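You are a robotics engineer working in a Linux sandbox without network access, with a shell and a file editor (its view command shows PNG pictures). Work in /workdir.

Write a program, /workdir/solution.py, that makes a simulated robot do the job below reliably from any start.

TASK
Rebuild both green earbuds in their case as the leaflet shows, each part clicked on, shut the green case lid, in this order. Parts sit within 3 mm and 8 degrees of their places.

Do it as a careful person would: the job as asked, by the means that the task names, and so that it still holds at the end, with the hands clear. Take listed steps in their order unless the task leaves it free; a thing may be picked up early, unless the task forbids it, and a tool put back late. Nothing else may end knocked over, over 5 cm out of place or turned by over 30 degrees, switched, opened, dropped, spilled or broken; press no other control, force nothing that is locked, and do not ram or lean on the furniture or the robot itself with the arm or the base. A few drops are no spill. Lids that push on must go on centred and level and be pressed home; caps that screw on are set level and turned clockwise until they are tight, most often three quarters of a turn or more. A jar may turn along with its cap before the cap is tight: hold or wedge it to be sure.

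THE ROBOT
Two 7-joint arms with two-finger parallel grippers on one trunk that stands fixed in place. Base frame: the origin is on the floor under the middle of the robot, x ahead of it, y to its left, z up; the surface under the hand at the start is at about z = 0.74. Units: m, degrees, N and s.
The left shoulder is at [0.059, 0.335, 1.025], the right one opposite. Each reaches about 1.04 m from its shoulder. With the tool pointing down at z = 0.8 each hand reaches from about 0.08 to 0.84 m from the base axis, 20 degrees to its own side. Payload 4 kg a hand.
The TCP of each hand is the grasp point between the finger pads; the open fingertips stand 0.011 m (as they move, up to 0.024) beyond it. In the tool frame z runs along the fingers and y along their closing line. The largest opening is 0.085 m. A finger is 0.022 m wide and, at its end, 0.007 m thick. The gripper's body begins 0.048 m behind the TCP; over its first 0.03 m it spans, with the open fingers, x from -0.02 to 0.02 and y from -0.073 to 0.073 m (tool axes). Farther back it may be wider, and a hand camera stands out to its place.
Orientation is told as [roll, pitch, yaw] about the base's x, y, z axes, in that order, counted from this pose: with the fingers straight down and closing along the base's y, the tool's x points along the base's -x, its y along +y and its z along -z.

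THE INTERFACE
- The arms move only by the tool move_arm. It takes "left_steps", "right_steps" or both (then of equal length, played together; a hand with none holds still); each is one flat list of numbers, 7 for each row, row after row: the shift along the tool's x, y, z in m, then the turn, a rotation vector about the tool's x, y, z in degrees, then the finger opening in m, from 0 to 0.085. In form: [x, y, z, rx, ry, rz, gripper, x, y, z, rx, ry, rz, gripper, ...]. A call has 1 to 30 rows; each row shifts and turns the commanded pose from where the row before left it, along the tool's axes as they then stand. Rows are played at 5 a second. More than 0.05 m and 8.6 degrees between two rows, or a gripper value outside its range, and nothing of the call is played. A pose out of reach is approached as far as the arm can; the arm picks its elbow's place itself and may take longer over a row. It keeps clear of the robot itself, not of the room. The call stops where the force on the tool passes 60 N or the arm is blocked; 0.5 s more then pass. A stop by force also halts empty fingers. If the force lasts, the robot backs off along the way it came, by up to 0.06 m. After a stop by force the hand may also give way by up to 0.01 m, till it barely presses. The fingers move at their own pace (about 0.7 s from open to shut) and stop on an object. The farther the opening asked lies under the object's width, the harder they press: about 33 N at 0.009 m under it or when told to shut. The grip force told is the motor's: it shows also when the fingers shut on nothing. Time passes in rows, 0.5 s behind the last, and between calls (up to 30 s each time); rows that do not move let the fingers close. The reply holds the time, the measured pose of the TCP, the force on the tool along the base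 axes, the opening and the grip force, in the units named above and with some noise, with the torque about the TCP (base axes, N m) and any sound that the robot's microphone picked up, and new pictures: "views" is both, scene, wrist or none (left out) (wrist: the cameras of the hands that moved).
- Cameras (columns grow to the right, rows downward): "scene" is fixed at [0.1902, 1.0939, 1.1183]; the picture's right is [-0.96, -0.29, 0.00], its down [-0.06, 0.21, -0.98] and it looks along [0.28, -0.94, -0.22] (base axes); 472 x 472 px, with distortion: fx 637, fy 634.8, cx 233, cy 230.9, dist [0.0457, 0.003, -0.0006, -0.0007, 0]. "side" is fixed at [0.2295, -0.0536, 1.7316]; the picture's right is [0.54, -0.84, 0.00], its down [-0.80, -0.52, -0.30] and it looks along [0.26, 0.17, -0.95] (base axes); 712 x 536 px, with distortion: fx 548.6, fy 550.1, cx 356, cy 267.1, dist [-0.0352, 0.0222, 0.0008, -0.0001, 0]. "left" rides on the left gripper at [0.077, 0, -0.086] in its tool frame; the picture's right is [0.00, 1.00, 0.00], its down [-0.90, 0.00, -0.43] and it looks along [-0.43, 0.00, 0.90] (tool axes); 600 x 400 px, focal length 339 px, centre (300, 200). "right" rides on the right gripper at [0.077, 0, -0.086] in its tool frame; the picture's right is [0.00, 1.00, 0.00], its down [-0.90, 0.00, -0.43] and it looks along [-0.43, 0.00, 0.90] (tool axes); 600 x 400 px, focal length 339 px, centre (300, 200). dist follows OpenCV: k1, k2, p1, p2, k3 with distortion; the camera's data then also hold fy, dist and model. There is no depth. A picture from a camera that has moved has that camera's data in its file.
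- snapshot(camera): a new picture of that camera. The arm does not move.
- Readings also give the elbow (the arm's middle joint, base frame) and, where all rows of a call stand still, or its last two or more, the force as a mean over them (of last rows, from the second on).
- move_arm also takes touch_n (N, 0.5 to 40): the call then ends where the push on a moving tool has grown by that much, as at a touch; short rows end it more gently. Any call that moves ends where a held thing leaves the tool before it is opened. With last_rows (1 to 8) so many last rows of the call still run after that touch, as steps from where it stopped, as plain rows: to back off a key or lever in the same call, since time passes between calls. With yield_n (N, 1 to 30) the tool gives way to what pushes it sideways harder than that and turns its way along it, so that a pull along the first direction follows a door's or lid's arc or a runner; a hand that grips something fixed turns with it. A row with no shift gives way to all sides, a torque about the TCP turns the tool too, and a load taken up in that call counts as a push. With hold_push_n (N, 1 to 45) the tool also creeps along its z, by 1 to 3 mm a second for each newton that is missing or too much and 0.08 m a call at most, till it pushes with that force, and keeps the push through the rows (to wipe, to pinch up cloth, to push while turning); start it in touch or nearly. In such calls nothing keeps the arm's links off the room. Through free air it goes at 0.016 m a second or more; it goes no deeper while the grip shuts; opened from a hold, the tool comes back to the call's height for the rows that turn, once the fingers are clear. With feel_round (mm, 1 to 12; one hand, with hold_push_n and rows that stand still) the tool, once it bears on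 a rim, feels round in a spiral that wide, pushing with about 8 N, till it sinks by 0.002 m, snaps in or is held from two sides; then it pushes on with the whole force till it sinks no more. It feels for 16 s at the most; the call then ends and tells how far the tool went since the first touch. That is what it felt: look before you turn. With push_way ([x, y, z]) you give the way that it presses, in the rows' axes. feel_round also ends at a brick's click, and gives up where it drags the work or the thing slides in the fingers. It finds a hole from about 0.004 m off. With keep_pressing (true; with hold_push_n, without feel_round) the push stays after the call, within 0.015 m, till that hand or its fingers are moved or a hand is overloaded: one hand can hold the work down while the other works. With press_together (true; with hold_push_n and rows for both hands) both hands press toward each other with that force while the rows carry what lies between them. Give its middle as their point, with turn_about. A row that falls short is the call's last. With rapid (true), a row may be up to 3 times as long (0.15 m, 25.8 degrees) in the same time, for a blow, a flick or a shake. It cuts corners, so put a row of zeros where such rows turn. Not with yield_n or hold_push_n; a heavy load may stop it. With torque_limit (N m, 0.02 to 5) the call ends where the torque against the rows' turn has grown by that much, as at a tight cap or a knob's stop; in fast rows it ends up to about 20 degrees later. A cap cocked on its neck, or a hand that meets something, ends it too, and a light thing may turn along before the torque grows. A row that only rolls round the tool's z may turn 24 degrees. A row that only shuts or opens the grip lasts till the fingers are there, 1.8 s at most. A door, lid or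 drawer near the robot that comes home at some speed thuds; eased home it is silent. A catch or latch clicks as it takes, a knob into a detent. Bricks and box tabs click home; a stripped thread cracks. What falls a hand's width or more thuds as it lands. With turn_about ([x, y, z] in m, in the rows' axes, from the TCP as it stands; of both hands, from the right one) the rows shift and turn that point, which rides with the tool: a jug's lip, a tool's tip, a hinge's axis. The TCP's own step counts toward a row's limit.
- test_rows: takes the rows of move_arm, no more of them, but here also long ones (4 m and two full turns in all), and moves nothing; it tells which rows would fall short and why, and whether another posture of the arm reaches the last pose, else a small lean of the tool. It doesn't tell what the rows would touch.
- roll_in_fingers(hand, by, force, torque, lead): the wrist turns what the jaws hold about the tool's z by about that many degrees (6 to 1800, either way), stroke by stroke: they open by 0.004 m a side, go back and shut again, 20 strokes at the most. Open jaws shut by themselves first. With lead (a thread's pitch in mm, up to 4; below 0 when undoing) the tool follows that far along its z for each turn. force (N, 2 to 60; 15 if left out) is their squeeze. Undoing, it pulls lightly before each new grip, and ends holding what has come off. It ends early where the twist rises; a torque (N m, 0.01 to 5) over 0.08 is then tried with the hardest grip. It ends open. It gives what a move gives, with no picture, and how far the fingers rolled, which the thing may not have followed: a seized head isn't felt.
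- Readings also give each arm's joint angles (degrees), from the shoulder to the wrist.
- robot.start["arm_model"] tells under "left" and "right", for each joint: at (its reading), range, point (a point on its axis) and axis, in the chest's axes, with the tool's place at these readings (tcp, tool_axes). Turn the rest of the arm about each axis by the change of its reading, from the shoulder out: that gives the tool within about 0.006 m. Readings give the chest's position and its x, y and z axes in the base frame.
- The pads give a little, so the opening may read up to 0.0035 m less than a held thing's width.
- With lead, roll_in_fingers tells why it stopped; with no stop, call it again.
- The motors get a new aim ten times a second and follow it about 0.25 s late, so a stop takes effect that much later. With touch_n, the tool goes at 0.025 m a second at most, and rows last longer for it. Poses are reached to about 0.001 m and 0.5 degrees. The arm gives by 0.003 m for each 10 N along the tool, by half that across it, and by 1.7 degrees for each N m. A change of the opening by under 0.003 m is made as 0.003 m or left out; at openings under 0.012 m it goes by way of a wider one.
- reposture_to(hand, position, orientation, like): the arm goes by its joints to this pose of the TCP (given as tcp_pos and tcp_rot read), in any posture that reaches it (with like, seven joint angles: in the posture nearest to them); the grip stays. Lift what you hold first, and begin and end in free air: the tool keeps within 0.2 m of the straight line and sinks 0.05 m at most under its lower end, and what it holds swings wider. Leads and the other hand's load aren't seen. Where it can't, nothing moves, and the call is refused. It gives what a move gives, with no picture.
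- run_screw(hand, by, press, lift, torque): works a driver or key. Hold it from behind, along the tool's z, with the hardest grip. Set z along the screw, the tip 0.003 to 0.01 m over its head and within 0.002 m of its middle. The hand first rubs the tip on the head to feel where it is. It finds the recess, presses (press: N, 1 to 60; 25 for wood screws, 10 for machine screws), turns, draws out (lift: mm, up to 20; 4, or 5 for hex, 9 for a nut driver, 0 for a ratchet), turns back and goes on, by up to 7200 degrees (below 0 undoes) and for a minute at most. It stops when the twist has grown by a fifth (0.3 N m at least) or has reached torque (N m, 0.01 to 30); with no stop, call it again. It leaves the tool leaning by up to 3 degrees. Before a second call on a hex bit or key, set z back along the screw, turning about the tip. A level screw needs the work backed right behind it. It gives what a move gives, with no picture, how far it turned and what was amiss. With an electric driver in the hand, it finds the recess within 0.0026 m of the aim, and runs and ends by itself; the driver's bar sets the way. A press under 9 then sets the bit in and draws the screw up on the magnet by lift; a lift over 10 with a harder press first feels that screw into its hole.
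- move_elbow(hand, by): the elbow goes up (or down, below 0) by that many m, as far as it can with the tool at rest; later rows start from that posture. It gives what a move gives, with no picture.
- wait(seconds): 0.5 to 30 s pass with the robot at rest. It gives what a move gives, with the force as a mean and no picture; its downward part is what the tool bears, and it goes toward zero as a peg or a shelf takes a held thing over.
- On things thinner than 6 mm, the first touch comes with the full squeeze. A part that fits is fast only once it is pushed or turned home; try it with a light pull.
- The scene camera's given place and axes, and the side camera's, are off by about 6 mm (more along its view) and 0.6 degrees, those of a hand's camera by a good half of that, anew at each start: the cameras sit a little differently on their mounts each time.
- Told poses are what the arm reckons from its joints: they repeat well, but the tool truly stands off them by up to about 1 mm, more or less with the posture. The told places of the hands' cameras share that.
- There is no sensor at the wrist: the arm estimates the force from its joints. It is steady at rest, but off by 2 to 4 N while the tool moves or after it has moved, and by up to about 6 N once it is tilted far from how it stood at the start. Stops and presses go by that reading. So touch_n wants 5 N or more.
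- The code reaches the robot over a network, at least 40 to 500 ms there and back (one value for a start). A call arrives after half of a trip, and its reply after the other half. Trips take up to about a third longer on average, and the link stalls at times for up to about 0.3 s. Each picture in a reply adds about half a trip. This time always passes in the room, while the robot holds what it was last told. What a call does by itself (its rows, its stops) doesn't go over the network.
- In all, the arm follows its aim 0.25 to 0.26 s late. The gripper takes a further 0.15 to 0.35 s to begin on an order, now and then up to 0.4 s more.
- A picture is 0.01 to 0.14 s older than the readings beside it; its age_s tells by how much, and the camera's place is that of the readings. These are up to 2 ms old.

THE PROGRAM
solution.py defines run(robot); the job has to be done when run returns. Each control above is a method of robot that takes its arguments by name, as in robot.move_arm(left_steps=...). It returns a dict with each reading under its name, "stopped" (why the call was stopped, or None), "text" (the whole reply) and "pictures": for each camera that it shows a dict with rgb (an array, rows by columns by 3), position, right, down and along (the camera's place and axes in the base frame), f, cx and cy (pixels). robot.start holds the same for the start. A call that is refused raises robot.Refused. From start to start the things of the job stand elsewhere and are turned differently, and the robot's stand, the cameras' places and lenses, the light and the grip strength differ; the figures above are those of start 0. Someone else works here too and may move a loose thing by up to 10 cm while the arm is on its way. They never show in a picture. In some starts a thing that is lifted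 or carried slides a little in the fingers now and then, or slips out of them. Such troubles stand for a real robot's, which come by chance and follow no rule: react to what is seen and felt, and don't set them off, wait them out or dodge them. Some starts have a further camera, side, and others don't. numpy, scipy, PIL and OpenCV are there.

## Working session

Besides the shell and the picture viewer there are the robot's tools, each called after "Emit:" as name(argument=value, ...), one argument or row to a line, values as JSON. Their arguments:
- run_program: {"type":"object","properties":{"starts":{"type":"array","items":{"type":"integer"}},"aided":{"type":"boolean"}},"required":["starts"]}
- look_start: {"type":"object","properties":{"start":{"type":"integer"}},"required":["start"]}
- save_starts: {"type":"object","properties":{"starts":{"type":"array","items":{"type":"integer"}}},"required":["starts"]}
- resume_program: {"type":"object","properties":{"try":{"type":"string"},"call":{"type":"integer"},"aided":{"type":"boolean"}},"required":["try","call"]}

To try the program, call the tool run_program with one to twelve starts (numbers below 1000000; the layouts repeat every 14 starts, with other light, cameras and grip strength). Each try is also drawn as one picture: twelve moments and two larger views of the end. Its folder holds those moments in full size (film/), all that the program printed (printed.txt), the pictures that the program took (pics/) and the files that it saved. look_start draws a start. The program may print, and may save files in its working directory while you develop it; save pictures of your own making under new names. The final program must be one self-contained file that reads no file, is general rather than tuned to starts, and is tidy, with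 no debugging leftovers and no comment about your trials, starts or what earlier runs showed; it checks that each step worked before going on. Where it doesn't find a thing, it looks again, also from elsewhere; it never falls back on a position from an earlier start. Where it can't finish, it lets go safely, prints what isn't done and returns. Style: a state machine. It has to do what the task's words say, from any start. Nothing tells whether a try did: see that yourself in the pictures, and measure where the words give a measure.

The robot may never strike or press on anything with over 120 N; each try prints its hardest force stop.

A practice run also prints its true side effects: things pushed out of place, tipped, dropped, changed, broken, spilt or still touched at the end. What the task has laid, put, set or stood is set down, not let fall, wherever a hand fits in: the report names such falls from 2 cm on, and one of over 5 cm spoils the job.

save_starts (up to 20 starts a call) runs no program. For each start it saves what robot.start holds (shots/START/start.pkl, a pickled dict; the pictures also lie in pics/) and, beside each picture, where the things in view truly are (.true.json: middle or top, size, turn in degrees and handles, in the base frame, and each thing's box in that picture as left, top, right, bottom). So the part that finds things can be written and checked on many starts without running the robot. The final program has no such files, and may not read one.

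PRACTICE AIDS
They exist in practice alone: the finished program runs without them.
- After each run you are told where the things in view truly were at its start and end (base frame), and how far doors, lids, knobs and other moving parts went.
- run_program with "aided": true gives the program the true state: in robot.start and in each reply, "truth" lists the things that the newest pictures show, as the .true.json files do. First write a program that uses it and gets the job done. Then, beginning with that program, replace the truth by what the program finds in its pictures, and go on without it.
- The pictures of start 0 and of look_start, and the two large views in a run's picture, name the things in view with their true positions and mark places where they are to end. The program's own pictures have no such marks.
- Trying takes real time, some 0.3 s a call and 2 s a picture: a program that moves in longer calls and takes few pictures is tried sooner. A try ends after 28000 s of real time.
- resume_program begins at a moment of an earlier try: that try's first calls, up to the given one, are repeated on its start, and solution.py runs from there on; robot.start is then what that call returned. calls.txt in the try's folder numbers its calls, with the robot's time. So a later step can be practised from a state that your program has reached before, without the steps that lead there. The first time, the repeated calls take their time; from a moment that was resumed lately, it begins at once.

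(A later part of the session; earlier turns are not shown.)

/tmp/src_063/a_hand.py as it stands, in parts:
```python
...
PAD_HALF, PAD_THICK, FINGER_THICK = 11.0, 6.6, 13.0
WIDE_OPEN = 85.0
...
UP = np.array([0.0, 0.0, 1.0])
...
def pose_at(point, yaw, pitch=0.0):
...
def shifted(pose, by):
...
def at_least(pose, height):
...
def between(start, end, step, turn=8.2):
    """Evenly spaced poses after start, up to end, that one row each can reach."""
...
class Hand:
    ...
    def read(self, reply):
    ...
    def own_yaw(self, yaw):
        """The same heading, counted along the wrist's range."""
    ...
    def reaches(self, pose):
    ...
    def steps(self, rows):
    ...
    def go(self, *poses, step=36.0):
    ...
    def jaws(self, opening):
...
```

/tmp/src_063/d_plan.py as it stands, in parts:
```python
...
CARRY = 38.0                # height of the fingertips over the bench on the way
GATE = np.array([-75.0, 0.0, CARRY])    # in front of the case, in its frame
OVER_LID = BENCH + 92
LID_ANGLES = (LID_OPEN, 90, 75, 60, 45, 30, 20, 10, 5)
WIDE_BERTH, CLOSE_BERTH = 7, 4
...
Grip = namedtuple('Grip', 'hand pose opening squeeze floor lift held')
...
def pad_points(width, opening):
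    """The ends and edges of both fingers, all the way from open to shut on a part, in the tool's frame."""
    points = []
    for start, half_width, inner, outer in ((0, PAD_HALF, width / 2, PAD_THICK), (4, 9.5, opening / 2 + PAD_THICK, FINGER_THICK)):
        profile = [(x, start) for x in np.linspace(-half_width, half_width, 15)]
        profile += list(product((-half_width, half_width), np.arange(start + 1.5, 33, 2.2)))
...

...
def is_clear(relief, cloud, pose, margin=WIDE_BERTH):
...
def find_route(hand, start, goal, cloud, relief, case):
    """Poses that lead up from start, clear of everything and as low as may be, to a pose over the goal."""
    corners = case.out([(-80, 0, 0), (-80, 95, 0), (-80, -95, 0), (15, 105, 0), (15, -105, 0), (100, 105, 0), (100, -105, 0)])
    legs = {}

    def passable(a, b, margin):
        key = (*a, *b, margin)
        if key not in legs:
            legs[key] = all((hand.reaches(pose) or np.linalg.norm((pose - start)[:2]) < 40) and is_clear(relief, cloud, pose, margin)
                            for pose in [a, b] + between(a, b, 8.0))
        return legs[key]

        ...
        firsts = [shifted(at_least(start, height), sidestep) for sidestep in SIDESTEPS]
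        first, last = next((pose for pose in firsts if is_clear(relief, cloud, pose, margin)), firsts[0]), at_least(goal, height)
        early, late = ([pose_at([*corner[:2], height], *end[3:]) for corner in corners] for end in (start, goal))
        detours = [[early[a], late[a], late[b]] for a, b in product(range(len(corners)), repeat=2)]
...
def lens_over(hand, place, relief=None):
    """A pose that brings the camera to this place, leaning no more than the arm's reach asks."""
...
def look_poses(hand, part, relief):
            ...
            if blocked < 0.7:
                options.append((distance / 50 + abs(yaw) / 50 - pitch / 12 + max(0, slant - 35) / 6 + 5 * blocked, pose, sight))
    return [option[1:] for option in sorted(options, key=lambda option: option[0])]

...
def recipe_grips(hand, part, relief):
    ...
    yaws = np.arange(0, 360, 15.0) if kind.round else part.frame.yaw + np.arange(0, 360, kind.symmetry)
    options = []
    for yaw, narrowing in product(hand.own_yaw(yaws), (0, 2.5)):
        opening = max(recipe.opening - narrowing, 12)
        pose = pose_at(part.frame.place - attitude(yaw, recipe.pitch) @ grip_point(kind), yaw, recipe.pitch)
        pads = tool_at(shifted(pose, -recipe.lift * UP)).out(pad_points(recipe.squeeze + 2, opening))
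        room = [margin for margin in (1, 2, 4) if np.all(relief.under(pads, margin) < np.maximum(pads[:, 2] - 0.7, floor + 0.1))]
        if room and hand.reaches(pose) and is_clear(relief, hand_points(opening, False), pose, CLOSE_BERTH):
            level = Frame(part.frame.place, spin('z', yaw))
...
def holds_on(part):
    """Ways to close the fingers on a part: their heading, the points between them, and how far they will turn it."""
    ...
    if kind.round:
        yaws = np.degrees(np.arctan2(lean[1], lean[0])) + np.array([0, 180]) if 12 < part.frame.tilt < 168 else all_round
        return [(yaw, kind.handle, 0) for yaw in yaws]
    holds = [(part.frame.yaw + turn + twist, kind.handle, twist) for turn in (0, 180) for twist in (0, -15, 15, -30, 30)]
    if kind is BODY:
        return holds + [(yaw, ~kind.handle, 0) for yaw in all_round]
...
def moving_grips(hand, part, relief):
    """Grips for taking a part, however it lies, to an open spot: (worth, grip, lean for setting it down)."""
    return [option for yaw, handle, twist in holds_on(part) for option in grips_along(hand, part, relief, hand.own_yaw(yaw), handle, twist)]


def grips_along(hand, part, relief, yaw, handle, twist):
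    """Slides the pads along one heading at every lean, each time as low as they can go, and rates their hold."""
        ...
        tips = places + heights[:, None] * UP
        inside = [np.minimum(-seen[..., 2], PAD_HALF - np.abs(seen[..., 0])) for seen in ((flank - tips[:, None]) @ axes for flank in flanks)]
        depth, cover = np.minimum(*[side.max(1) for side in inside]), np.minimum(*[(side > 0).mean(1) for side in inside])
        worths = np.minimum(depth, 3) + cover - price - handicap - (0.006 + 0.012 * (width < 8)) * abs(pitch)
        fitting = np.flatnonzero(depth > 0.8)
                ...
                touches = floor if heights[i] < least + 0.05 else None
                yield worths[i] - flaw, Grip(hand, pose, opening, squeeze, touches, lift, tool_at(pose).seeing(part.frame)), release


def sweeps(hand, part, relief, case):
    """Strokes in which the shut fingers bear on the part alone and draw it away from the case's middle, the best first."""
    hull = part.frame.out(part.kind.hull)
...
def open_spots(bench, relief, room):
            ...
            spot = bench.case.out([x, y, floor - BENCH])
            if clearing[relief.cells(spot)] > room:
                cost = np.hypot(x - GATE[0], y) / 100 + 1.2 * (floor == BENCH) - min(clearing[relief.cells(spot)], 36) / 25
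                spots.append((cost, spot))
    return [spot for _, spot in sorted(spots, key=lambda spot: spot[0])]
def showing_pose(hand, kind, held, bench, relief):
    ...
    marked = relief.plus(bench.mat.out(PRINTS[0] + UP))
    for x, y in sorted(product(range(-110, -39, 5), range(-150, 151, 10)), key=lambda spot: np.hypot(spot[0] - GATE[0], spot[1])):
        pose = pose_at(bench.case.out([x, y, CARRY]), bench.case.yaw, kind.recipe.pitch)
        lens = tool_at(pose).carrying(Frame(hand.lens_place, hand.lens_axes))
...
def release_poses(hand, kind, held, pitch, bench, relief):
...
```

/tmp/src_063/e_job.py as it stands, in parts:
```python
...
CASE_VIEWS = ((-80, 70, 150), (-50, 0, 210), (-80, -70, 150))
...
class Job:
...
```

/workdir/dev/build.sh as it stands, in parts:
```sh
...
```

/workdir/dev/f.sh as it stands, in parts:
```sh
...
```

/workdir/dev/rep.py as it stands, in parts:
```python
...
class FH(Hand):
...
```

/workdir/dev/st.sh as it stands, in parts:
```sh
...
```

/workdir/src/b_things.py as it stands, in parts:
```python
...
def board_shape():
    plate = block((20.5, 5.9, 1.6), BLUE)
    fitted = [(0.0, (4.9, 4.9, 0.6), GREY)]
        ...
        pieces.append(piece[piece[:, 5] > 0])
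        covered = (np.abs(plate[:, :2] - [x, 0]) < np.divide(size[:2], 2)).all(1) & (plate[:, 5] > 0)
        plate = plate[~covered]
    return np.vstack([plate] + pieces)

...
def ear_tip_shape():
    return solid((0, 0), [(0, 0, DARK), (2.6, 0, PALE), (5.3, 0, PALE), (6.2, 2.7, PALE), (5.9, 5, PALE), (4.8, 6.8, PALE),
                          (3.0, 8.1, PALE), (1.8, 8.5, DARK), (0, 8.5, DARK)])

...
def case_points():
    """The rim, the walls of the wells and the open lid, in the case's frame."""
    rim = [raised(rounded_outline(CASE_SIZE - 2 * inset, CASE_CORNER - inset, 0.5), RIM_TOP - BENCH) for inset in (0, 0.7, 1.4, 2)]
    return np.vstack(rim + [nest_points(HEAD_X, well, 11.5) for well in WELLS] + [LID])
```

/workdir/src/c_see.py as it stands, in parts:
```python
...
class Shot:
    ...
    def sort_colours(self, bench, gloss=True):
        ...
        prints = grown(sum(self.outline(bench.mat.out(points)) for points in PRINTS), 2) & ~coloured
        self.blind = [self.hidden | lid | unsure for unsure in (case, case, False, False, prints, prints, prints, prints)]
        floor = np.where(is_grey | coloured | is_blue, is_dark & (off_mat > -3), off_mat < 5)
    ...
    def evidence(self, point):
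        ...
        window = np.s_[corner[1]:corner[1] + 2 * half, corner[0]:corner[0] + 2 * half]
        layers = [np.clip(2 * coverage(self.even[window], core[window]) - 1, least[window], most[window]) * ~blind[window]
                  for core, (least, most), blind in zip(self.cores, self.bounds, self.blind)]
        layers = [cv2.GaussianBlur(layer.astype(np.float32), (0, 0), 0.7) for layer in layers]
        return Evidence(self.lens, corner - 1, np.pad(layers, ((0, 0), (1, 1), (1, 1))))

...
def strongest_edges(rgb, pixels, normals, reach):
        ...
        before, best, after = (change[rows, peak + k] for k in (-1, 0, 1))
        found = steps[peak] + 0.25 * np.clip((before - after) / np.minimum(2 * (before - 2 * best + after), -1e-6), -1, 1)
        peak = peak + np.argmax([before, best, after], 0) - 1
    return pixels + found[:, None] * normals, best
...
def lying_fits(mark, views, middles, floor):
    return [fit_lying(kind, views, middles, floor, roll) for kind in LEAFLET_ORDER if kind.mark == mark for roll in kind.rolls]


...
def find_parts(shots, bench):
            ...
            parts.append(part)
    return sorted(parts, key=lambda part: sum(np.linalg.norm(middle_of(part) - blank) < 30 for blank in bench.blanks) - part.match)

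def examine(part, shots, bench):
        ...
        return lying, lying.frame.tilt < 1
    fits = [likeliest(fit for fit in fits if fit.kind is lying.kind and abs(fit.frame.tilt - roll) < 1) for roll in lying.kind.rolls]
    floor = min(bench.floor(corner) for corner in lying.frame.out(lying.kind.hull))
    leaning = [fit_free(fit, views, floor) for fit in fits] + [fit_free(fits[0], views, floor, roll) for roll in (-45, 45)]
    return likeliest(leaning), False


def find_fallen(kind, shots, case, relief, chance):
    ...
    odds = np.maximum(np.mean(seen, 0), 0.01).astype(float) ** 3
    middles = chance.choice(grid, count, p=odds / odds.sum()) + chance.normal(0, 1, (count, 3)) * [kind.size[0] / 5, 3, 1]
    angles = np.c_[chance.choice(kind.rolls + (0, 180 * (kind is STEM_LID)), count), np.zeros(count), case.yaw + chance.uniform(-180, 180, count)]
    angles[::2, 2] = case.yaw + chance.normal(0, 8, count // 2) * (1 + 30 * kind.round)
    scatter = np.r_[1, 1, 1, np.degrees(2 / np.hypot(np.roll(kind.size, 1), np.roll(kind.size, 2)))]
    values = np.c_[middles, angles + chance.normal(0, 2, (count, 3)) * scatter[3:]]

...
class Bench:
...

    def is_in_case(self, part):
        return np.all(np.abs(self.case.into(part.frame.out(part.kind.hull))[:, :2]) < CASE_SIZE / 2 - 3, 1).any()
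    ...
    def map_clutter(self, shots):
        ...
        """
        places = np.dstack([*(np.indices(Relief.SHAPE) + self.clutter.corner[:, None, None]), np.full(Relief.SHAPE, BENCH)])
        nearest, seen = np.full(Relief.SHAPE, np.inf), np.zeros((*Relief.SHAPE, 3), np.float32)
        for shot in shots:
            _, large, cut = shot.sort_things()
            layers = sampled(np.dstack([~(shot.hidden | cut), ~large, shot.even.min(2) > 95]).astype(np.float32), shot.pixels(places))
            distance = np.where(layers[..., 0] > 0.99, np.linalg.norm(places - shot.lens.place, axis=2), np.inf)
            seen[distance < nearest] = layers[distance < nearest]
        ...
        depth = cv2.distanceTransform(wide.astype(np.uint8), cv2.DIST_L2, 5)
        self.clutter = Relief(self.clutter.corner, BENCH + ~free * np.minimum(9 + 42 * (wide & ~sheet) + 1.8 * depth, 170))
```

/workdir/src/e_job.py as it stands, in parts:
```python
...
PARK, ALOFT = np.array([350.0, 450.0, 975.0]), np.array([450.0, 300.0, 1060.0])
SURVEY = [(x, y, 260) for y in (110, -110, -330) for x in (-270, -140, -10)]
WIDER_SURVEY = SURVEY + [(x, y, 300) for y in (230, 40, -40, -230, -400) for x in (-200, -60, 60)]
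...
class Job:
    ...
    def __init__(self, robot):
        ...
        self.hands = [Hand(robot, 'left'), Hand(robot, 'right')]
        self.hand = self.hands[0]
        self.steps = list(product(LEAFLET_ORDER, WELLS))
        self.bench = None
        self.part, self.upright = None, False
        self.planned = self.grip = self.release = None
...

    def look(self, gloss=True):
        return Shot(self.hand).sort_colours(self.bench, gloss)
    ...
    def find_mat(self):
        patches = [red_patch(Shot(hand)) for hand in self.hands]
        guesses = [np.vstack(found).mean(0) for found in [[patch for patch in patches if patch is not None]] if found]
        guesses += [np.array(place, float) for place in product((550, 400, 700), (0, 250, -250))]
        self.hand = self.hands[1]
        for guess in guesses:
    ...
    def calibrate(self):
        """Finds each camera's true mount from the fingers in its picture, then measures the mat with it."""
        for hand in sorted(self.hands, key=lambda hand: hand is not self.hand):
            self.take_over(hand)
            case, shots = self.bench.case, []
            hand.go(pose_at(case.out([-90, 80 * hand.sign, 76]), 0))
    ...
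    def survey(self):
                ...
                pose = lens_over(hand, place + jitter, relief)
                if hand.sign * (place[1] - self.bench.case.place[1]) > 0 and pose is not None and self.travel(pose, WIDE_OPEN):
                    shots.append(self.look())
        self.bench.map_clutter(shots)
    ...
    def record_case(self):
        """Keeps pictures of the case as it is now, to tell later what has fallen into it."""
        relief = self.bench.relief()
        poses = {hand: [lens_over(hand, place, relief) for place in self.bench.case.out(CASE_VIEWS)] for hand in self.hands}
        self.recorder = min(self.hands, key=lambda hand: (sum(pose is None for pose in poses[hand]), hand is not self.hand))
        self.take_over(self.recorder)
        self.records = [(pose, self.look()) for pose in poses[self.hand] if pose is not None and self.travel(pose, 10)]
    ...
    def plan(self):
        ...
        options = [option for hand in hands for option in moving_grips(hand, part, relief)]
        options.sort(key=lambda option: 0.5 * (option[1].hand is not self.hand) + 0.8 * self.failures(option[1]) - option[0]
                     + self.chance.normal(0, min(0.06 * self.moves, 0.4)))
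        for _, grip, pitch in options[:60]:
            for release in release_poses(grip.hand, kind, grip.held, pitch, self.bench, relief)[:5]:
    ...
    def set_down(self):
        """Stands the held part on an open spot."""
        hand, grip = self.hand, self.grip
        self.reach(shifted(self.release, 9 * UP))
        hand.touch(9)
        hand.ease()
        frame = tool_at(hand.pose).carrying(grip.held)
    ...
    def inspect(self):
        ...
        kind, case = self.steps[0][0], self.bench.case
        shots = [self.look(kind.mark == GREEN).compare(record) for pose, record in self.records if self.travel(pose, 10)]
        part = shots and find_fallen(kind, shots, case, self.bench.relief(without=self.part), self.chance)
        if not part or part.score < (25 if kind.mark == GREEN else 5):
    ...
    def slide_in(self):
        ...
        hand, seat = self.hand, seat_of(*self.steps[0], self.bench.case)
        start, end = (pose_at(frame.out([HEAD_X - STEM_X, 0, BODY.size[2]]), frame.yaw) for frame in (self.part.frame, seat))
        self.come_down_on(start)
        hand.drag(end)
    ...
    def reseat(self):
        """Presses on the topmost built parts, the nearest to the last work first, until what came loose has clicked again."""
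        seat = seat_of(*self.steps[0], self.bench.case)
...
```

```bash
cd /workdir && cp -r src /tmp/src_064 && python3 - <<'E'
import sys; sys.path.insert(0,'dev')
from sub import sub
sub('src/b_things.py',
"""    return solid((0, 0), [(0, 0, DARK), (2.6, 0, PALE), (5.3, 0, PALE), (6.2, 2.7, PALE), (5.9, 5, PALE), (4.8, 6.8, PALE),
                          (3.0, 8.1, PALE), (1.8, 8.5, DARK), (0, 8.5, DARK)])""",
"""    return solid((0, 0), [(0, 0, DARK), (2.6, 0, PALE), (5.3, 0, PALE), (6.2, 2.7, PALE), (5.9, 5, PALE),
                          (4.8, 6.8, PALE), (3.0, 8.1, PALE), (1.8, 8.5, DARK), (0, 8.5, DARK)])""",
"""    rim = [raised(rounded_outline(CASE_SIZE - 2 * inset, CASE_CORNER - inset, 0.5), RIM_TOP - BENCH) for inset in (0, 0.7, 1.4, 2)]""",
"""    rim = [raised(rounded_outline(CASE_SIZE - 2 * inset, CASE_CORNER - inset, 0.5), RIM_TOP - BENCH)
           for inset in (0, 0.7, 1.4, 2)]""",
"""    plate = block((20.5, 5.9, 1.6), BLUE)""","""    base = block((20.5, 5.9, 1.6), BLUE)""",
"""        covered = (np.abs(plate[:, :2] - [x, 0]) < np.divide(size[:2], 2)).all(1) & (plate[:, 5] > 0)
        plate = plate[~covered]
    return np.vstack([plate] + pieces)""",
"""        covered = (np.abs(base[:, :2] - [x, 0]) < np.divide(size[:2], 2)).all(1) & (base[:, 5] > 0)
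        base = base[~covered]
    return np.vstack([base] + pieces)""")
sub('src/c_see.py',
"""        self.blind = [self.hidden | lid | unsure for unsure in (case, case, False, False, prints, prints, prints, prints)]""",
"""        self.blind = [self.hidden | lid | unsure for unsure in [case] * 2 + [False] * 2 + [prints] * 4]""",
"""        layers = [np.clip(2 * coverage(self.even[window], core[window]) - 1, least[window], most[window]) * ~blind[window]
                  for core, (least, most), blind in zip(self.cores, self.bounds, self.blind)]
        layers = [cv2.GaussianBlur(layer.astype(np.float32), (0, 0), 0.7) for layer in layers]
""",
"""        layers = []
        for core, (least, most), blind in zip(self.cores, self.bounds, self.blind):
            layer = np.clip(2 * coverage(self.even[window], core[window]) - 1, least[window], most[window])
            layers.append(cv2.GaussianBlur((layer * ~blind[window]).astype(np.float32), (0, 0), 0.7))
""",
"""        found = steps[peak] + 0.25 * np.clip((before - after) / np.minimum(2 * (before - 2 * best + after), -1e-6), -1, 1)
""",
"""        bend = np.minimum(2 * (before - 2 * best + after), -1e-6)
        found = steps[peak] + 0.25 * np.clip((before - after) / bend, -1, 1)
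""",
"""    return [fit_lying(kind, views, middles, floor, roll) for kind in LEAFLET_ORDER if kind.mark == mark for roll in kind.rolls]""",
"""    return [fit_lying(kind, views, middles, floor, roll)
            for kind in LEAFLET_ORDER if kind.mark == mark for roll in kind.rolls]""",
"""    return sorted(parts, key=lambda part: sum(np.linalg.norm(middle_of(part) - blank) < 30 for blank in bench.blanks) - part.match)""",
"""    return sorted(parts, key=lambda part: bench.blanks_near(middle_of(part)) - part.match)""",
"""    fits = [likeliest(fit for fit in fits if fit.kind is lying.kind and abs(fit.frame.tilt - roll) < 1) for roll in lying.kind.rolls]
    floor = min(bench.floor(corner) for corner in lying.frame.out(lying.kind.hull))
    leaning = [fit_free(fit, views, floor) for fit in fits] + [fit_free(fits[0], views, floor, roll) for roll in (-45, 45)]
""",
"""    fits = [likeliest(fit for fit in fits if fit.kind is lying.kind and abs(fit.frame.tilt - roll) < 1)
            for roll in lying.kind.rolls]
    floor = min(bench.floor(corner) for corner in lying.frame.out(lying.kind.hull))
    leaning = [fit_free(fit, views, floor) for fit in fits]
    leaning += [fit_free(fits[0], views, floor, roll) for roll in (-45, 45)]
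""",
"""    middles = chance.choice(grid, count, p=odds / odds.sum()) + chance.normal(0, 1, (count, 3)) * [kind.size[0] / 5, 3, 1]
    angles = np.c_[chance.choice(kind.rolls + (0, 180 * (kind is STEM_LID)), count), np.zeros(count), case.yaw + chance.uniform(-180, 180, count)]
""",
"""    middles = chance.choice(grid, count, p=odds / odds.sum())
    middles += chance.normal(0, 1, (count, 3)) * [kind.size[0] / 5, 3, 1]
    rolls = chance.choice(kind.rolls + (0, 180 if kind is STEM_LID else 0), count)
    angles = np.c_[rolls, np.zeros(count), case.yaw + chance.uniform(-180, 180, count)]
""",
"""    def is_in_case(self, part):""",
"""    def blanks_near(self, point):
        return sum(np.linalg.norm(point - blank) < 30 for blank in self.blanks)

    def is_in_case(self, part):""",
"""        places = np.dstack([*(np.indices(Relief.SHAPE) + self.clutter.corner[:, None, None]), np.full(Relief.SHAPE, BENCH)])
""",
"""        grid = np.indices(Relief.SHAPE) + self.clutter.corner[:, None, None]
        places = np.dstack([*grid, np.full(Relief.SHAPE, BENCH)])
""",
"""            layers = sampled(np.dstack([~(shot.hidden | cut), ~large, shot.even.min(2) > 95]).astype(np.float32), shot.pixels(places))
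""",
"""            masks = np.dstack([~(shot.hidden | cut), ~large, shot.even.min(2) > 95])
            layers = sampled(masks.astype(np.float32), shot.pixels(places))
""",
"""        self.clutter = Relief(self.clutter.corner, BENCH + ~free * np.minimum(9 + 42 * (wide & ~sheet) + 1.8 * depth, 170))""",
"""        heights = np.minimum(9 + 42 * (wide & ~sheet) + 1.8 * depth, 170)
        self.clutter = Relief(self.clutter.corner, BENCH + ~free * heights)""")
sub('src/d_plan.py',
"""    points = []
    for start, half_width, inner, outer in ((0, PAD_HALF, width / 2, PAD_THICK), (4, 9.5, opening / 2 + PAD_THICK, FINGER_THICK)):
""",
"""    pad, rib = (0, PAD_HALF, width / 2, PAD_THICK), (4, 9.5, opening / 2 + PAD_THICK, FINGER_THICK)
    points = []
    for start, half_width, inner, outer in (pad, rib):
""",
"""    corners = case.out([(-80, 0, 0), (-80, 95, 0), (-80, -95, 0), (15, 105, 0), (15, -105, 0), (100, 105, 0), (100, -105, 0)])
    legs = {}

    def passable(a, b, margin):
        key = (*a, *b, margin)
        if key not in legs:
            legs[key] = all((hand.reaches(pose) or np.linalg.norm((pose - start)[:2]) < 40) and is_clear(relief, cloud, pose, margin)
                            for pose in [a, b] + between(a, b, 8.0))
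""",
"""    corners, legs = case.out(ROUND_THE_CASE), {}

    def passable(a, b, margin):
        key = (*a, *b, margin)
        if key not in legs:
            legs[key] = all((hand.reaches(pose) or np.linalg.norm((pose - start)[:2]) < 40)
                            and is_clear(relief, cloud, pose, margin) for pose in [a, b] + between(a, b, 8.0))
""",
"""OVER_LID = BENCH + 92
""",
"""ROUND_THE_CASE = [(-80, 0, 0), (-80, 95, 0), (-80, -95, 0), (15, 105, 0), (15, -105, 0), (100, 105, 0), (100, -105, 0)]
OVER_LID = BENCH + 92
""",
"""        first, last = next((pose for pose in firsts if is_clear(relief, cloud, pose, margin)), firsts[0]), at_least(goal, height)
""",
"""        first = next((pose for pose in firsts if is_clear(relief, cloud, pose, margin)), firsts[0])
        last = at_least(goal, height)
""",
"""                options.append((distance / 50 + abs(yaw) / 50 - pitch / 12 + max(0, slant - 35) / 6 + 5 * blocked, pose, sight))
""",
"""                cost = distance / 50 + abs(yaw) / 50 - pitch / 12 + max(0, slant - 35) / 6 + 5 * blocked
                options.append((cost, pose, sight))
""",
"""        room = [margin for margin in (1, 2, 4) if np.all(relief.under(pads, margin) < np.maximum(pads[:, 2] - 0.7, floor + 0.1))]
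""",
"""        allowed = np.maximum(pads[:, 2] - 0.7, floor + 0.1)
        room = [margin for margin in (1, 2, 4) if np.all(relief.under(pads, margin) < allowed)]
""",
"""        yaws = np.degrees(np.arctan2(lean[1], lean[0])) + np.array([0, 180]) if 12 < part.frame.tilt < 168 else all_round
        return [(yaw, kind.handle, 0) for yaw in yaws]
    holds = [(part.frame.yaw + turn + twist, kind.handle, twist) for turn in (0, 180) for twist in (0, -15, 15, -30, 30)]
""",
"""        along_lean = np.degrees(np.arctan2(lean[1], lean[0])) + np.array([0, 180])
        return [(yaw, kind.handle, 0) for yaw in (along_lean if 12 < part.frame.tilt < 168 else all_round)]
    holds = [(part.frame.yaw + turn + twist, kind.handle, twist)
             for turn in (0, 180) for twist in (0, -15, 15, -30, 30)]
""",
"""    return [option for yaw, handle, twist in holds_on(part) for option in grips_along(hand, part, relief, hand.own_yaw(yaw), handle, twist)]""",
"""    return [option for yaw, handle, twist in holds_on(part)
            for option in grips_along(hand, part, relief, hand.own_yaw(yaw), handle, twist)]""",
"""        inside = [np.minimum(-seen[..., 2], PAD_HALF - np.abs(seen[..., 0])) for seen in ((flank - tips[:, None]) @ axes for flank in flanks)]
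        depth, cover = np.minimum(*[side.max(1) for side in inside]), np.minimum(*[(side > 0).mean(1) for side in inside])
""",
"""        in_tool = [(flank - tips[:, None]) @ axes for flank in flanks]
        inside = [np.minimum(-flank[..., 2], PAD_HALF - np.abs(flank[..., 0])) for flank in in_tool]
        depth = np.minimum(*[side.max(1) for side in inside])
        cover = np.minimum(*[(side > 0).mean(1) for side in inside])
""",
"""                yield worths[i] - flaw, Grip(hand, pose, opening, squeeze, touches, lift, tool_at(pose).seeing(part.frame)), release
""",
"""                grip = Grip(hand, pose, opening, squeeze, touches, lift, tool_at(pose).seeing(part.frame))
                yield worths[i] - flaw, grip, release
""",
'''    """Strokes in which the shut fingers bear on the part alone and draw it away from the case's middle, the best first."""''',
'''    """Strokes in which the shut fingers bear on the part alone and draw it outward, the best first."""''',
"""    options = []
    for yaw, along, across in product(hand.own_yaw(case.yaw + np.arange(0, 360, 90)), (-8, -4, 0, 4, 8), (-4.5, -2, 0, 2, 4.5)):
""",
"""    yaws, options = hand.own_yaw(case.yaw + np.arange(0, 360, 90)), []
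    for yaw, along, across in product(yaws, (-8, -4, 0, 4, 8), (-4.5, -2, 0, 2, 4.5)):
""",
"""            if clearing[relief.cells(spot)] > room:
                cost = np.hypot(x - GATE[0], y) / 100 + 1.2 * (floor == BENCH) - min(clearing[relief.cells(spot)], 36) / 25
""",
"""            radius = clearing[relief.cells(spot)]
            if radius > room:
                cost = np.hypot(x - GATE[0], y) / 100 + 1.2 * (floor == BENCH) - min(radius, 36) / 25
""",
"""    for x, y in sorted(product(range(-110, -39, 5), range(-150, 151, 10)), key=lambda spot: np.hypot(spot[0] - GATE[0], spot[1])):
""",
"""    spots = product(range(-110, -39, 5), range(-150, 151, 10))
    for x, y in sorted(spots, key=lambda spot: np.hypot(spot[0] - GATE[0], spot[1])):
""")
sub('src/e_job.py',
"""        patches = [red_patch(Shot(hand)) for hand in self.hands]
        guesses = [np.vstack(found).mean(0) for found in [[patch for patch in patches if patch is not None]] if found]
        guesses += [np.array(place, float) for place in product((550, 400, 700), (0, 250, -250))]
""",
'''        """Looks for the red mat, first where the hands' cameras show red, then all over the bench."""
        patches = [patch for patch in (red_patch(Shot(hand)) for hand in self.hands) if patch is not None]
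        guesses = ([np.vstack(patches).mean(0)] if patches else []) + BENCH_SEARCH
''',
"""SURVEY = [(x, y, 260)""","""BENCH_SEARCH = list(product((550, 400, 700), (0, 250, -250)))
SURVEY = [(x, y, 260)""",
"""                if hand.sign * (place[1] - self.bench.case.place[1]) > 0 and pose is not None and self.travel(pose, WIDE_OPEN):
""",
"""                on_own_side = hand.sign * (place[1] - self.bench.case.place[1]) > 0
                if on_own_side and pose is not None and self.travel(pose, WIDE_OPEN):
""",
"""        relief = self.bench.relief()
        poses = {hand: [lens_over(hand, place, relief) for place in self.bench.case.out(CASE_VIEWS)] for hand in self.hands}
        self.recorder = min(self.hands, key=lambda hand: (sum(pose is None for pose in poses[hand]), hand is not self.hand))
""",
"""        relief, places = self.bench.relief(), self.bench.case.out(CASE_VIEWS)
        poses = {hand: [lens_over(hand, place, relief) for place in places] for hand in self.hands}
        self.recorder = min(self.current_first(), key=lambda hand: sum(pose is None for pose in poses[hand]))
""",
"""    def look(self, gloss=True):""",
"""    def current_first(self):
        return sorted(self.hands, key=lambda hand: hand is not self.hand)

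    def look(self, gloss=True):""",
"""        for hand in sorted(self.hands, key=lambda hand: hand is not self.hand):
            self.take_over(hand)
            case, shots""","""        for hand in self.current_first():
            self.take_over(hand)
            case, shots""",
"""        for hand in sorted(self.hands, key=lambda hand: hand is not self.hand):
            self.take_over(hand)
            for place""","""        for hand in self.current_first():
            self.take_over(hand)
            for place""",
"""        options.sort(key=lambda option: 0.5 * (option[1].hand is not self.hand) + 0.8 * self.failures(option[1]) - option[0]
                     + self.chance.normal(0, min(0.06 * self.moves, 0.4)))
""",
"""        options.sort(key=lambda option: 0.5 * (option[1].hand is not self.hand) + 0.8 * self.failures(option[1])
                     - option[0] + self.chance.normal(0, min(0.06 * self.moves, 0.4)))
""",
"""        hand = self.hand
        hand.jaws(0)
        hand.go(at_least(hand.pose, BENCH + CARRY + 2), at_least(pose, BENCH + CARRY + 2), shifted(pose, 5 * UP), step=10.0)
""",
"""        hand, height = self.hand, BENCH + CARRY + 2
        hand.jaws(0)
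        hand.go(at_least(hand.pose, height), at_least(pose, height), shifted(pose, 5 * UP), step=10.0)
""",
"""        shots = [self.look(kind.mark == GREEN).compare(record) for pose, record in self.records if self.travel(pose, 10)]
""",
"""        gloss = kind.mark == GREEN
        shots = [self.look(gloss).compare(record) for pose, record in self.records if self.travel(pose, 10)]
""",
"""        start, end = (pose_at(frame.out([HEAD_X - STEM_X, 0, BODY.size[2]]), frame.yaw) for frame in (self.part.frame, seat))
""",
"""        head = [HEAD_X - STEM_X, 0, BODY.size[2]]
        start, end = (pose_at(frame.out(head), frame.yaw) for frame in (self.part.frame, seat))
""",
"""        hand, grip = self.hand, self.grip
        hand.go(at_least(hand.pose, BENCH + CARRY), step=8.0)
        spots = release_poses(hand, self.part.kind, grip.held, grip.pose[4], self.bench, self.bench.relief(without=self.part))
""",
'''        """Finds an open spot for the held part, to be taken again from there."""
        hand, grip, relief = self.hand, self.grip, self.bench.relief(without=self.part)
        hand.go(at_least(hand.pose, BENCH + CARRY), step=8.0)
        spots = release_poses(hand, self.part.kind, grip.held, grip.pose[4], self.bench, relief)
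''',
'''        """Presses on the topmost built parts, the nearest to the last work first, until what came loose has clicked again."""''',
'''        """Presses on the topmost built parts, the nearest first, until what came loose has clicked again."""''')
E
sh dev/build.sh final; awk 'length>120{print FILENAME":"FNR": "length}' solution.py; grep -n '^$' solution.py | awk -F: 'NR>1 && $1==p+1{c++; if(c>=2) print "3 blanks at",$1} NR>1 && $1!=p+1{c=0} {p=$1}'; tail -c 100 src/a_hand.py | cat -A | tail -4
```

```text
3 blanks at 251
['right'], picture['down'], picture['along']]).T$
    return Rotation.from_matrix(axes).as_matrix()$
$
```

```bash
cd /workdir && python3 - <<'E'
s=open('src/a_hand.py').read().rstrip('\n')+'\n'; open('src/a_hand.py','w').write(s)
E
sh dev/build.sh; cd dev; python3 d2.py "[0]" g 063_start123 > /tmp/after2.txt; diff <(sed 's/ [0-9]*s\( BAD\)\?$//' /tmp/after.txt) <(sed 's/ [0-9]*s\( BAD\)\?$//' /tmp/after2.txt) | head -5
```

```text
(no output)
```

Emit:
run_program(
  starts=[153,144,147,141,140,142],
)

```text
start 153: the program ran to its end; ended at 2643 s after 1694 calls; force stops 0; side effects: none; picture: runs/065_start153/film.png
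truly, at the start (base frame, m): earbud body middle [0.676, -0.035, 0.746], turned 134.0 degrees; earbud body middle [0.439, -0.122, 0.742], turned 116.0 degrees; stick battery middle [0.536, -0.033, 0.746], turned -75.0 degrees; stem board middle [0.611, -0.007, 0.748], turned -93.0 degrees; stem lid middle [0.624, 0.054, 0.747], turned -120.0 degrees; earbud speaker middle [0.567, 0.084, 0.747], turned 113.0 degrees; earbud dome middle [0.665, 0.154, 0.747], turned 172.0 degrees; soft ear tip middle [0.504, 0.151, 0.744], turned 115.0 degrees; stick battery middle [0.539, -0.233, 0.746], turned -89.0 degrees; stem board middle [0.566, -0.176, 0.749], turned -67.0 degrees; stem lid middle [0.619, -0.207, 0.747], turned -58.0 degrees; earbud speaker middle [0.746, -0.115, 0.743], turned 102.0 degrees; earbud dome middle [0.537, 0.018, 0.751], turned -5.0 degrees; soft ear tip middle [0.556, -0.115, 0.748], turned -102.0 degrees; green case lid middle [0.661, -0.07, 0.777], turned to 106.0 degrees (shut 0.0, open 106.0); green earbud case middle [0.608, -0.07, 0.748], turned -90.0 degrees
truly, at the end (base frame, m): earbud body middle [0.61, -0.084, 0.751], turned -180.0 degrees; earbud body middle [0.61, -0.056, 0.751], turned -179.0 degrees; stick battery middle [0.62, -0.056, 0.753], turned -180.0 degrees; stem board middle [0.619, -0.084, 0.756], turned 0.0 degrees; stem lid middle [0.619, -0.084, 0.756], turned 0.0 degrees; earbud speaker middle [0.597, -0.056, 0.754], turned 114.0 degrees; earbud dome middle [0.597, -0.084, 0.761], turned 170.0 degrees; soft ear tip middle [0.598, -0.056, 0.767], turned 106.0 degrees; stem board middle [0.62, -0.056, 0.756], turned -179.0 degrees; stem lid middle [0.62, -0.056, 0.756], turned 2.0 degrees; earbud speaker middle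 [0.597, -0.084, 0.755], turned -79.0 degrees; earbud dome middle [0.598, -0.056, 0.761], turned 72.0 degrees; soft ear tip middle [0.597, -0.084, 0.767], turned -108.0 degrees; green case lid middle [0.609, -0.07, 0.768], turned to -0.0 degrees (shut 0.0, open 106.0); purple lead middle [0.47, -0.444, 0.742]; orange lead middle [0.47, -0.562, 0.742]
truly, parts that move: green case lid turns from 0 (shut) to 106 (open) degrees: 106 at the start, -0 to 106 on the way, -0 at the end
grasp: the fingers missed the earbud body
grasp: the fingers missed the earbud body
grasp: the fingers missed the earbud body
grasp: the fingers missed the earbud body
Both earbuds are built and the lid is shut.

start 144: the program ran to its end; ended at 2782 s after 1731 calls; force stops 0; side effects: none; picture: runs/065_start144/film.png
truly, at the start (base frame, m): earbud body middle [0.661, -0.151, 0.742], turned 86.0 degrees; earbud body middle [0.457, -0.092, 0.746], turned -18.0 degrees; stick battery middle [0.594, 0.142, 0.746], turned -105.0 degrees; stem board middle [0.504, 0.14, 0.745], turned -70.0 degrees; stem lid middle [0.568, 0.235, 0.747], turned -111.0 degrees; earbud speaker middle [0.624, 0.138, 0.747], turned 4.0 degrees; earbud dome middle [0.495, 0.098, 0.751], turned 70.0 degrees; soft ear tip middle [0.455, 0.054, 0.748], turned -99.0 degrees; stick battery middle [0.539, 0.018, 0.748], turned -64.0 degrees; stem board middle [0.519, -0.024, 0.747], turned -102.0 degrees; stem lid middle [0.581, -0.044, 0.747], turned -99.0 degrees; earbud speaker middle [0.423, 0.051, 0.743], turned 140.0 degrees; earbud dome middle [0.47, 0.014, 0.751], turned 121.0 degrees; soft ear tip middle [0.419, 0.102, 0.744], turned -80.0 degrees; green case lid middle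 [0.611, 0.08, 0.777], turned to 106.0 degrees (shut 0.0, open 106.0); purple lead middle [0.42, -0.294, 0.742]
truly, at the end (base frame, m): earbud body middle [0.56, 0.066, 0.751], turned -180.0 degrees; earbud body middle [0.56, 0.094, 0.751], turned 180.0 degrees; stick battery middle [0.569, 0.066, 0.753], turned -1.0 degrees; stem board middle [0.569, 0.066, 0.756], turned 0.0 degrees; stem lid middle [0.569, 0.066, 0.756], turned -179.0 degrees; earbud speaker middle [0.547, 0.066, 0.755], turned -36.0 degrees; earbud dome middle [0.547, 0.066, 0.761], turned 23.0 degrees; soft ear tip middle [0.547, 0.094, 0.767], turned -54.0 degrees; stick battery middle [0.57, 0.094, 0.753], turned -1.0 degrees; stem board middle [0.57, 0.094, 0.756], turned -180.0 degrees; stem lid middle [0.569, 0.094, 0.756], turned -180.0 degrees; earbud speaker middle [0.547, 0.094, 0.755], turned 141.0 degrees; earbud dome middle [0.547, 0.094, 0.761], turned 118.0 degrees; soft ear tip middle [0.547, 0.066, 0.767], turned -96.0 degrees; green case lid middle [0.559, 0.08, 0.768], turned to -0.0 degrees (shut 0.0, open 106.0); orange lead middle [0.42, -0.412, 0.742]
truly, parts that move: green case lid turns from 0 (shut) to 106 (open) degrees: 106 at the start, -0 to 106 on the way, -0 at the end
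grasp: the right arm fell short
recover: the right arm fell short
grasp: the fingers missed the stem board
grasp: the fingers missed the stem board
bring: the ear tip has slid in the fingers
Both earbuds are built and the lid is shut.

start 147: the program ran to its end; ended at 1782 s after 1235 calls; force stops 0; side effects: none; picture: runs/065_start147/film.png
truly, at the start (base frame, m): earbud body middle [0.406, 0.129, 0.742], turned -31.0 degrees; earbud body middle [0.528, 0.233, 0.747], turned -3.0 degrees; stick battery middle [0.589, 0.146, 0.746], turned -96.0 degrees; stem board middle [0.531, 0.139, 0.746], turned -79.0 degrees; stem lid middle [0.604, 0.201, 0.747], turned -67.0 degrees; earbud speaker middle [0.483, 0.125, 0.747], turned -28.0 degrees; earbud dome middle [0.387, 0.231, 0.747], turned -104.0 degrees; soft ear tip middle [0.476, 0.074, 0.748], turned 67.0 degrees; stick battery middle [0.603, -0.036, 0.746], turned -107.0 degrees; stem board middle [0.596, 0.007, 0.745], turned -114.0 degrees; stem lid middle [0.577, -0.047, 0.747], turned -92.0 degrees; earbud speaker middle [0.504, 0.035, 0.747], turned 44.0 degrees; earbud dome middle [0.568, -0.185, 0.747], turned 149.0 degrees; soft ear tip middle [0.42, 0.033, 0.744], turned 147.0 degrees; green case lid middle [0.611, 0.08, 0.777], turned to 106.0 degrees (shut 0.0, open 106.0); purple wide plug middle [0.531, -0.268, 0.744], turned -90.0 degrees
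truly, at the end (base frame, m): earbud body middle [0.56, 0.094, 0.751], turned -180.0 degrees; earbud body middle [0.56, 0.066, 0.751], turned 180.0 degrees; stick battery middle [0.57, 0.094, 0.753], turned 0.0 degrees; stem board middle [0.57, 0.094, 0.756], turned -180.0 degrees; stem lid middle [0.57, 0.094, 0.756], turned -179.0 degrees; earbud speaker middle [0.548, 0.094, 0.755], turned -30.0 degrees; earbud dome middle [0.548, 0.094, 0.761], turned -104.0 degrees; soft ear tip middle [0.547, 0.066, 0.767], turned 80.0 degrees; stick battery middle [0.569, 0.066, 0.753], turned 0.0 degrees; stem board middle [0.569, 0.066, 0.756], turned -180.0 degrees; stem lid middle [0.569, 0.066, 0.756], turned 0.0 degrees; earbud speaker middle [0.547, 0.066, 0.755], turned 44.0 degrees; earbud dome middle [0.547, 0.066, 0.761], turned 149.0 degrees; soft ear tip middle [0.548, 0.094, 0.767], turned 145.0 degrees; green case lid middle [0.559, 0.08, 0.768], turned to -0.0 degrees (shut 0.0, open 106.0); orange lead middle [0.42, -0.412, 0.742]
truly, parts that move: green case lid turns from 0 (shut) to 106 (open) degrees: 106 at the start, -0 to 106 on the way, -0 at the end
Both earbuds are built and the lid is shut.

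start 141: the program ran to its end; ended at 2091 s after 1325 calls; force stops 0; side effects: none; picture: runs/065_start141/film.png
truly, at the start (base frame, m): earbud body middle [0.389, -0.254, 0.742], turned -175.0 degrees; earbud body middle [0.583, -0.386, 0.742], turned 37.0 degrees; stick battery middle [0.587, 0.039, 0.746], turned -63.0 degrees; stem board middle [0.57, -0.017, 0.745], turned -85.0 degrees; stem lid middle [0.485, -0.102, 0.747], turned -94.0 degrees; earbud speaker middle [0.342, -0.193, 0.743], turned -131.0 degrees; earbud dome middle [0.669, 0.111, 0.747], turned 68.0 degrees; soft ear tip middle [0.384, 0.0, 0.744], turned -31.0 degrees; stick battery middle [0.498, -0.226, 0.746], turned -98.0 degrees; stem board middle [0.566, -0.191, 0.748], turned -68.0 degrees; stem lid middle [0.575, -0.262, 0.747], turned -79.0 degrees; earbud speaker middle [0.491, -0.17, 0.747], turned 84.0 degrees; earbud dome middle [0.639, -0.01, 0.749], turned 52.0 degrees; soft ear tip middle [0.41, -0.195, 0.744], turned -171.0 degrees; green case lid middle [0.611, -0.12, 0.777], turned to 106.0 degrees (shut 0.0, open 106.0); green earbud case middle [0.558, -0.12, 0.748], turned -90.0 degrees
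truly, at the end (base frame, m): earbud body middle [0.56, -0.106, 0.751], turned 179.0 degrees; earbud body middle [0.559, -0.133, 0.751], turned 179.0 degrees; stick battery middle [0.569, -0.133, 0.753], turned -1.0 degrees; stem board middle [0.569, -0.133, 0.756], turned 0.0 degrees; stem lid middle [0.569, -0.106, 0.756], turned -1.0 degrees; earbud speaker middle [0.547, -0.106, 0.755], turned 15.0 degrees; earbud dome middle [0.547, -0.106, 0.761], turned 70.0 degrees; soft ear tip middle [0.547, -0.106, 0.767], turned -34.0 degrees; stick battery middle [0.569, -0.106, 0.753], turned 179.0 degrees; stem board middle [0.569, -0.106, 0.756], turned 179.0 degrees; stem lid middle [0.569, -0.133, 0.756], turned -2.0 degrees; earbud speaker middle [0.547, -0.133, 0.755], turned 81.0 degrees; earbud dome middle [0.547, -0.133, 0.761], turned -134.0 degrees; soft ear tip middle [0.547, -0.133, 0.767], turned -177.0 degrees; green case lid middle [0.559, -0.12, 0.768], turned to -0.0 degrees (shut 0.0, open 106.0); purple lead middle [0.42, -0.494, 0.742]
truly, parts that move: green case lid turns from 0 (shut) to 106 (open) degrees: 106 at the start, -0 to 106.1 on the way, -0 at the end
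study: the speaker is not where it was seen
Both earbuds are built and the lid is shut.

start 140: the program ran to its end; ended at 2235 s after 1551 calls; force stops 0; side effects: none; picture: runs/065_start140/film.png
truly, at the start (base frame, m): earbud body middle [0.527, -0.205, 0.742], turned -73.0 degrees; earbud body middle [0.477, 0.048, 0.742], turned -10.0 degrees; stick battery middle [0.561, 0.088, 0.746], turned -75.0 degrees; stem board middle [0.542, 0.152, 0.747], turned -94.0 degrees; stem lid middle [0.628, 0.174, 0.747], turned -110.0 degrees; earbud speaker middle [0.408, 0.044, 0.743], turned 81.0 degrees; earbud dome middle [0.446, 0.21, 0.747], turned 100.0 degrees; soft ear tip middle [0.625, -0.362, 0.745], turned -27.0 degrees; stick battery middle [0.553, -0.023, 0.746], turned -110.0 degrees; stem board middle [0.587, -0.052, 0.747], turned -106.0 degrees; stem lid middle [0.647, -0.059, 0.747], turned -109.0 degrees; earbud speaker middle [0.538, 0.016, 0.747], turned -101.0 degrees; earbud dome middle [0.448, -0.016, 0.747], turned -56.0 degrees; soft ear tip middle [0.701, -0.007, 0.744], turned 163.0 degrees; green case lid middle [0.661, 0.03, 0.777], turned to 106.0 degrees (shut 0.0, open 106.0); purple wide plug middle [0.581, -0.318, 0.744], turned -90.0 degrees
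truly, at the end (base frame, m): earbud body middle [0.609, 0.018, 0.751], turned -180.0 degrees; earbud body middle [0.61, 0.044, 0.751], turned 180.0 degrees; stick battery middle [0.619, 0.018, 0.753], turned 0.0 degrees; stem lid middle [0.619, 0.018, 0.756], turned -180.0 degrees; earbud speaker middle [0.597, 0.044, 0.755], turned 81.0 degrees; earbud dome middle [0.597, 0.017, 0.761], turned 107.0 degrees; soft ear tip middle [0.597, 0.044, 0.767], turned -88.0 degrees; stick battery middle [0.619, 0.044, 0.753], turned -1.0 degrees; stem board middle [0.619, 0.044, 0.756], turned 0.0 degrees; stem lid middle [0.619, 0.044, 0.756], turned -1.0 degrees; earbud speaker middle [0.597, 0.017, 0.754], turned -100.0 degrees; earbud dome middle [0.597, 0.044, 0.761], turned -56.0 degrees; soft ear tip middle [0.597, 0.017, 0.767], turned -177.0 degrees; green case lid middle [0.609, 0.03, 0.768], turned to -0.0 degrees (shut 0.0, open 106.0); orange lead middle [0.47, -0.462, 0.742]; purple lead middle [0.47, -0.344, 0.742]
truly, parts that move: green case lid turns from 0 (shut) to 106 (open) degrees: 106 at the start, -0 to 106 on the way, -0 at the end
No stem board is in sight.
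grasp: the part slipped from the fingers
bring: the ear tip has slid in the fingers
Both earbuds are built and the lid is shut.

start 142: the program ran to its end; ended at 1617 s after 1310 calls; force stops 0; side effects: none; picture: runs/065_start142/film.png
truly, at the start (base frame, m): earbud body middle [0.639, 0.098, 0.745], turned -34.0 degrees; earbud body middle [0.65, 0.257, 0.742], turned 164.0 degrees; stick battery middle [0.531, 0.089, 0.746], turned -69.0 degrees; stem board middle [0.516, 0.186, 0.745], turned -78.0 degrees; stem lid middle [0.599, 0.182, 0.747], turned -104.0 degrees; earbud speaker middle [0.412, 0.099, 0.743], turned 166.0 degrees; earbud dome middle [0.594, -0.082, 0.751], turned 101.0 degrees; soft ear tip middle [0.397, 0.156, 0.744], turned -42.0 degrees; stick battery middle [0.477, -0.054, 0.746], turned -82.0 degrees; stem board middle [0.531, -0.029, 0.746], turned -108.0 degrees; stem lid middle [0.546, -0.127, 0.747], turned -85.0 degrees; earbud speaker middle [0.591, -0.232, 0.743], turned -107.0 degrees; earbud dome middle [0.417, -0.143, 0.747], turned 17.0 degrees; soft ear tip middle [0.495, 0.114, 0.748], turned -8.0 degrees; green case lid middle [0.611, 0.03, 0.777], turned to 106.0 degrees (shut 0.0, open 106.0); purple wide plug middle [0.53, -0.318, 0.744], turned -90.0 degrees
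truly, at the end (base frame, m): earbud body middle [0.56, 0.017, 0.751], turned -179.0 degrees; earbud body middle [0.56, 0.044, 0.751], turned 179.0 degrees; stick battery middle [0.569, 0.044, 0.753], turned -1.0 degrees; stem board middle [0.569, 0.044, 0.756], turned 180.0 degrees; stem lid middle [0.569, 0.017, 0.756], turned -179.0 degrees; earbud speaker middle [0.548, 0.044, 0.754], turned 166.0 degrees; earbud dome middle [0.547, 0.016, 0.761], turned 102.0 degrees; soft ear tip middle [0.547, 0.044, 0.767], turned -38.0 degrees; stick battery middle [0.569, 0.017, 0.753], turned -179.0 degrees; stem board middle [0.569, 0.017, 0.756], turned -179.0 degrees; stem lid middle [0.569, 0.044, 0.756], turned -1.0 degrees; earbud speaker middle [0.547, 0.016, 0.755], turned -104.0 degrees; earbud dome middle [0.547, 0.044, 0.761], turned 17.0 degrees; soft ear tip middle [0.547, 0.016, 0.767], turned -81.0 degrees; green case lid middle [0.559, 0.03, 0.768], turned to -0.0 degrees (shut 0.0, open 106.0); orange lead middle [0.42, -0.462, 0.742]
truly, parts that move: green case lid turns from 0 (shut) to 106 (open) degrees: 106 at the start, -0 to 106 on the way, -0 at the end
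set_down: the part slipped from the fingers
Both earbuds are built and the lid is shut.
```

```bash
cd /workdir && grep -n -B8 -A14 "fell short" runs/065_start144/log.txt | sh dev/f.sh 170 | head -60; echo ------; sh dev/st.sh 065_start153 2>&1 | sh dev/f.sh 160 | head -60
```

```text
56-set_down r battery c278 t483
57- touch [-59.2 -20.1 16.7] y0 p0 f3.4 o5.9 g28 
58- jaws 16.1 [-59.3 -20.2 16.8] y0 p0 f1.1 o16.0 g0 
59-study r battery c287 t498
60- seen battery [-62.4 -21.8 6.] y30 t0 s77 m0.89 True 3 pic54 
61- grip right [-62.4 -21.8 4.] y-150 p0 o13.0 sq4.2 floor 744.0 held [0. 0. 0.] -> False
62-grasp r battery c299 t512
63- shifted m0.92 s76 [-0.13 -0.05] pic55
64:!! grasp: the right arm fell short
65-recover r battery c305 t526
66- jaws 17.7 [-63.7 -19.8 16.6] y-150 p-0 f0.0 o17.6 g0 
67:!! recover: the right arm fell short
68-recover r battery c308 t531
69- jaws 21.6 [-62.9 -21.6 28.2] y-150 p0 f-1.1 o21.6 g0 
70-inspect r battery c311 t535
71- fallen battery [37. 13.3 35.2] y-44 t13 s0 m1.00 pic58 
72-survey r battery c322 t553
73- found r tip[-139 22]1.0; eaker[-134 -29]1.0; r tip[-103 -26]1.0; dome[-70 -13]0.9; dome[-63 18]0.9; eaker[66 59]0.9; m lid[24 -124]0.9; m lid[10 155]0.9; ttery[36 62]
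74-study l battery c355 t604
75- seen battery [-62.2 -21.8 6.1] y31 t4 s74 m0.86 False 3 pic70 
76- grip left [-57.6 -29.5 8.1] y121 p22 o28.6 sq17.4 floor 744.0 held [-10. -0. 0.4] -> [-69.1 -69.5 8.3] y90 p22
77-grasp l battery c365 t621
78- touch [-57.1 -30.2 7.2] y120 p22 f1.9 o28.8 g1 
79- jaws 17.4 [-57.4 -30. 7.6] y120 p22 f2.0 o20.4 g11 
80-set_down l battery c378 t647
81- touch [-68.8 -69.7 7.6] y90 p22 f2.5 o20.4 g11 
------
/workdir/runs/065_start153
 grip left [-177 -37 1] y120 p0 o26 floor 740 > y180 p0
press_home l body c179
 seen body [68 34 7] y-46 t1 s433 m06 False 3 
 grip right [57 50 7] y-75 p-12 o26 floor None > y-30 p0
!! grasp: the fingers missed the body
 fallen body [-50 51 9] y6 t7 s0 
 seen body [68 34 7] y-46 t1 s431 m06 False 3 
 grip right [57 50 7] y-75 p-12 o26 floor None > y-30 p0
!! grasp: the fingers missed the body
 fallen body [-74 -42 11] y14 t14 s0 
 seen body [68 33 7] y-47 t1 s438 m07 False 3 
 grip right [58 48 7] y-255 p12 o26 floor None > y-210 p0
!! grasp: the fingers missed the body
 fallen body [35 32 42] y90 t21 s0 
 seen body [68 33 7] y-46 t0 s322 m08 False 3 
 grip right [58 49 7] y-75 p-12 o26 floor None > y-30 p0
!! grasp: the fingers missed the body
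 fallen body [35 3 34] y-72 t71 s2 
 seen body [69 33 7] y-47 t0 s322 m08 False 3 
 grip left [61 37 14] y90 p62 o25 floor None > y120 p12
 seen body [69 33 7] y-47 t1 s344 m06 False 3 
 grip left [61 37 14] y90 p62 o25 floor None > y120 p12
 grip left [-35 -146 7] y0 p-12 o26 floor None > y0 p0
press_home l body c622
press_home l battery c688
press_home r battery c759
 seen board [-41 -106 9] y113 t37 s63 m04 False 3 
 grip right [-48 -90 6] y-247 p-12 o13 floor 744 > y0 p0
 seen board [2 62 7] y87 t1 s63 m07 False 3 
 grip right [2 58 9] y-93 p-22 o12 floor None > y0 p0
 seen lid [16 124 7] y61 t1 s181 m03 False 3 
 grip right [18 128 5] y-119 p0 o17 floor 744 > y0 p0
 grip right [144 -45 3] y-180 p12 o20 floor 740 > y0 p12
 heard pop c1440 [-10 14 16] y-0 p-0 f15
press_home l ear tip c1578
press_home l ear tip c1658
!! Both earbuds are built and the lid is shut
end c1694 131s 241
```

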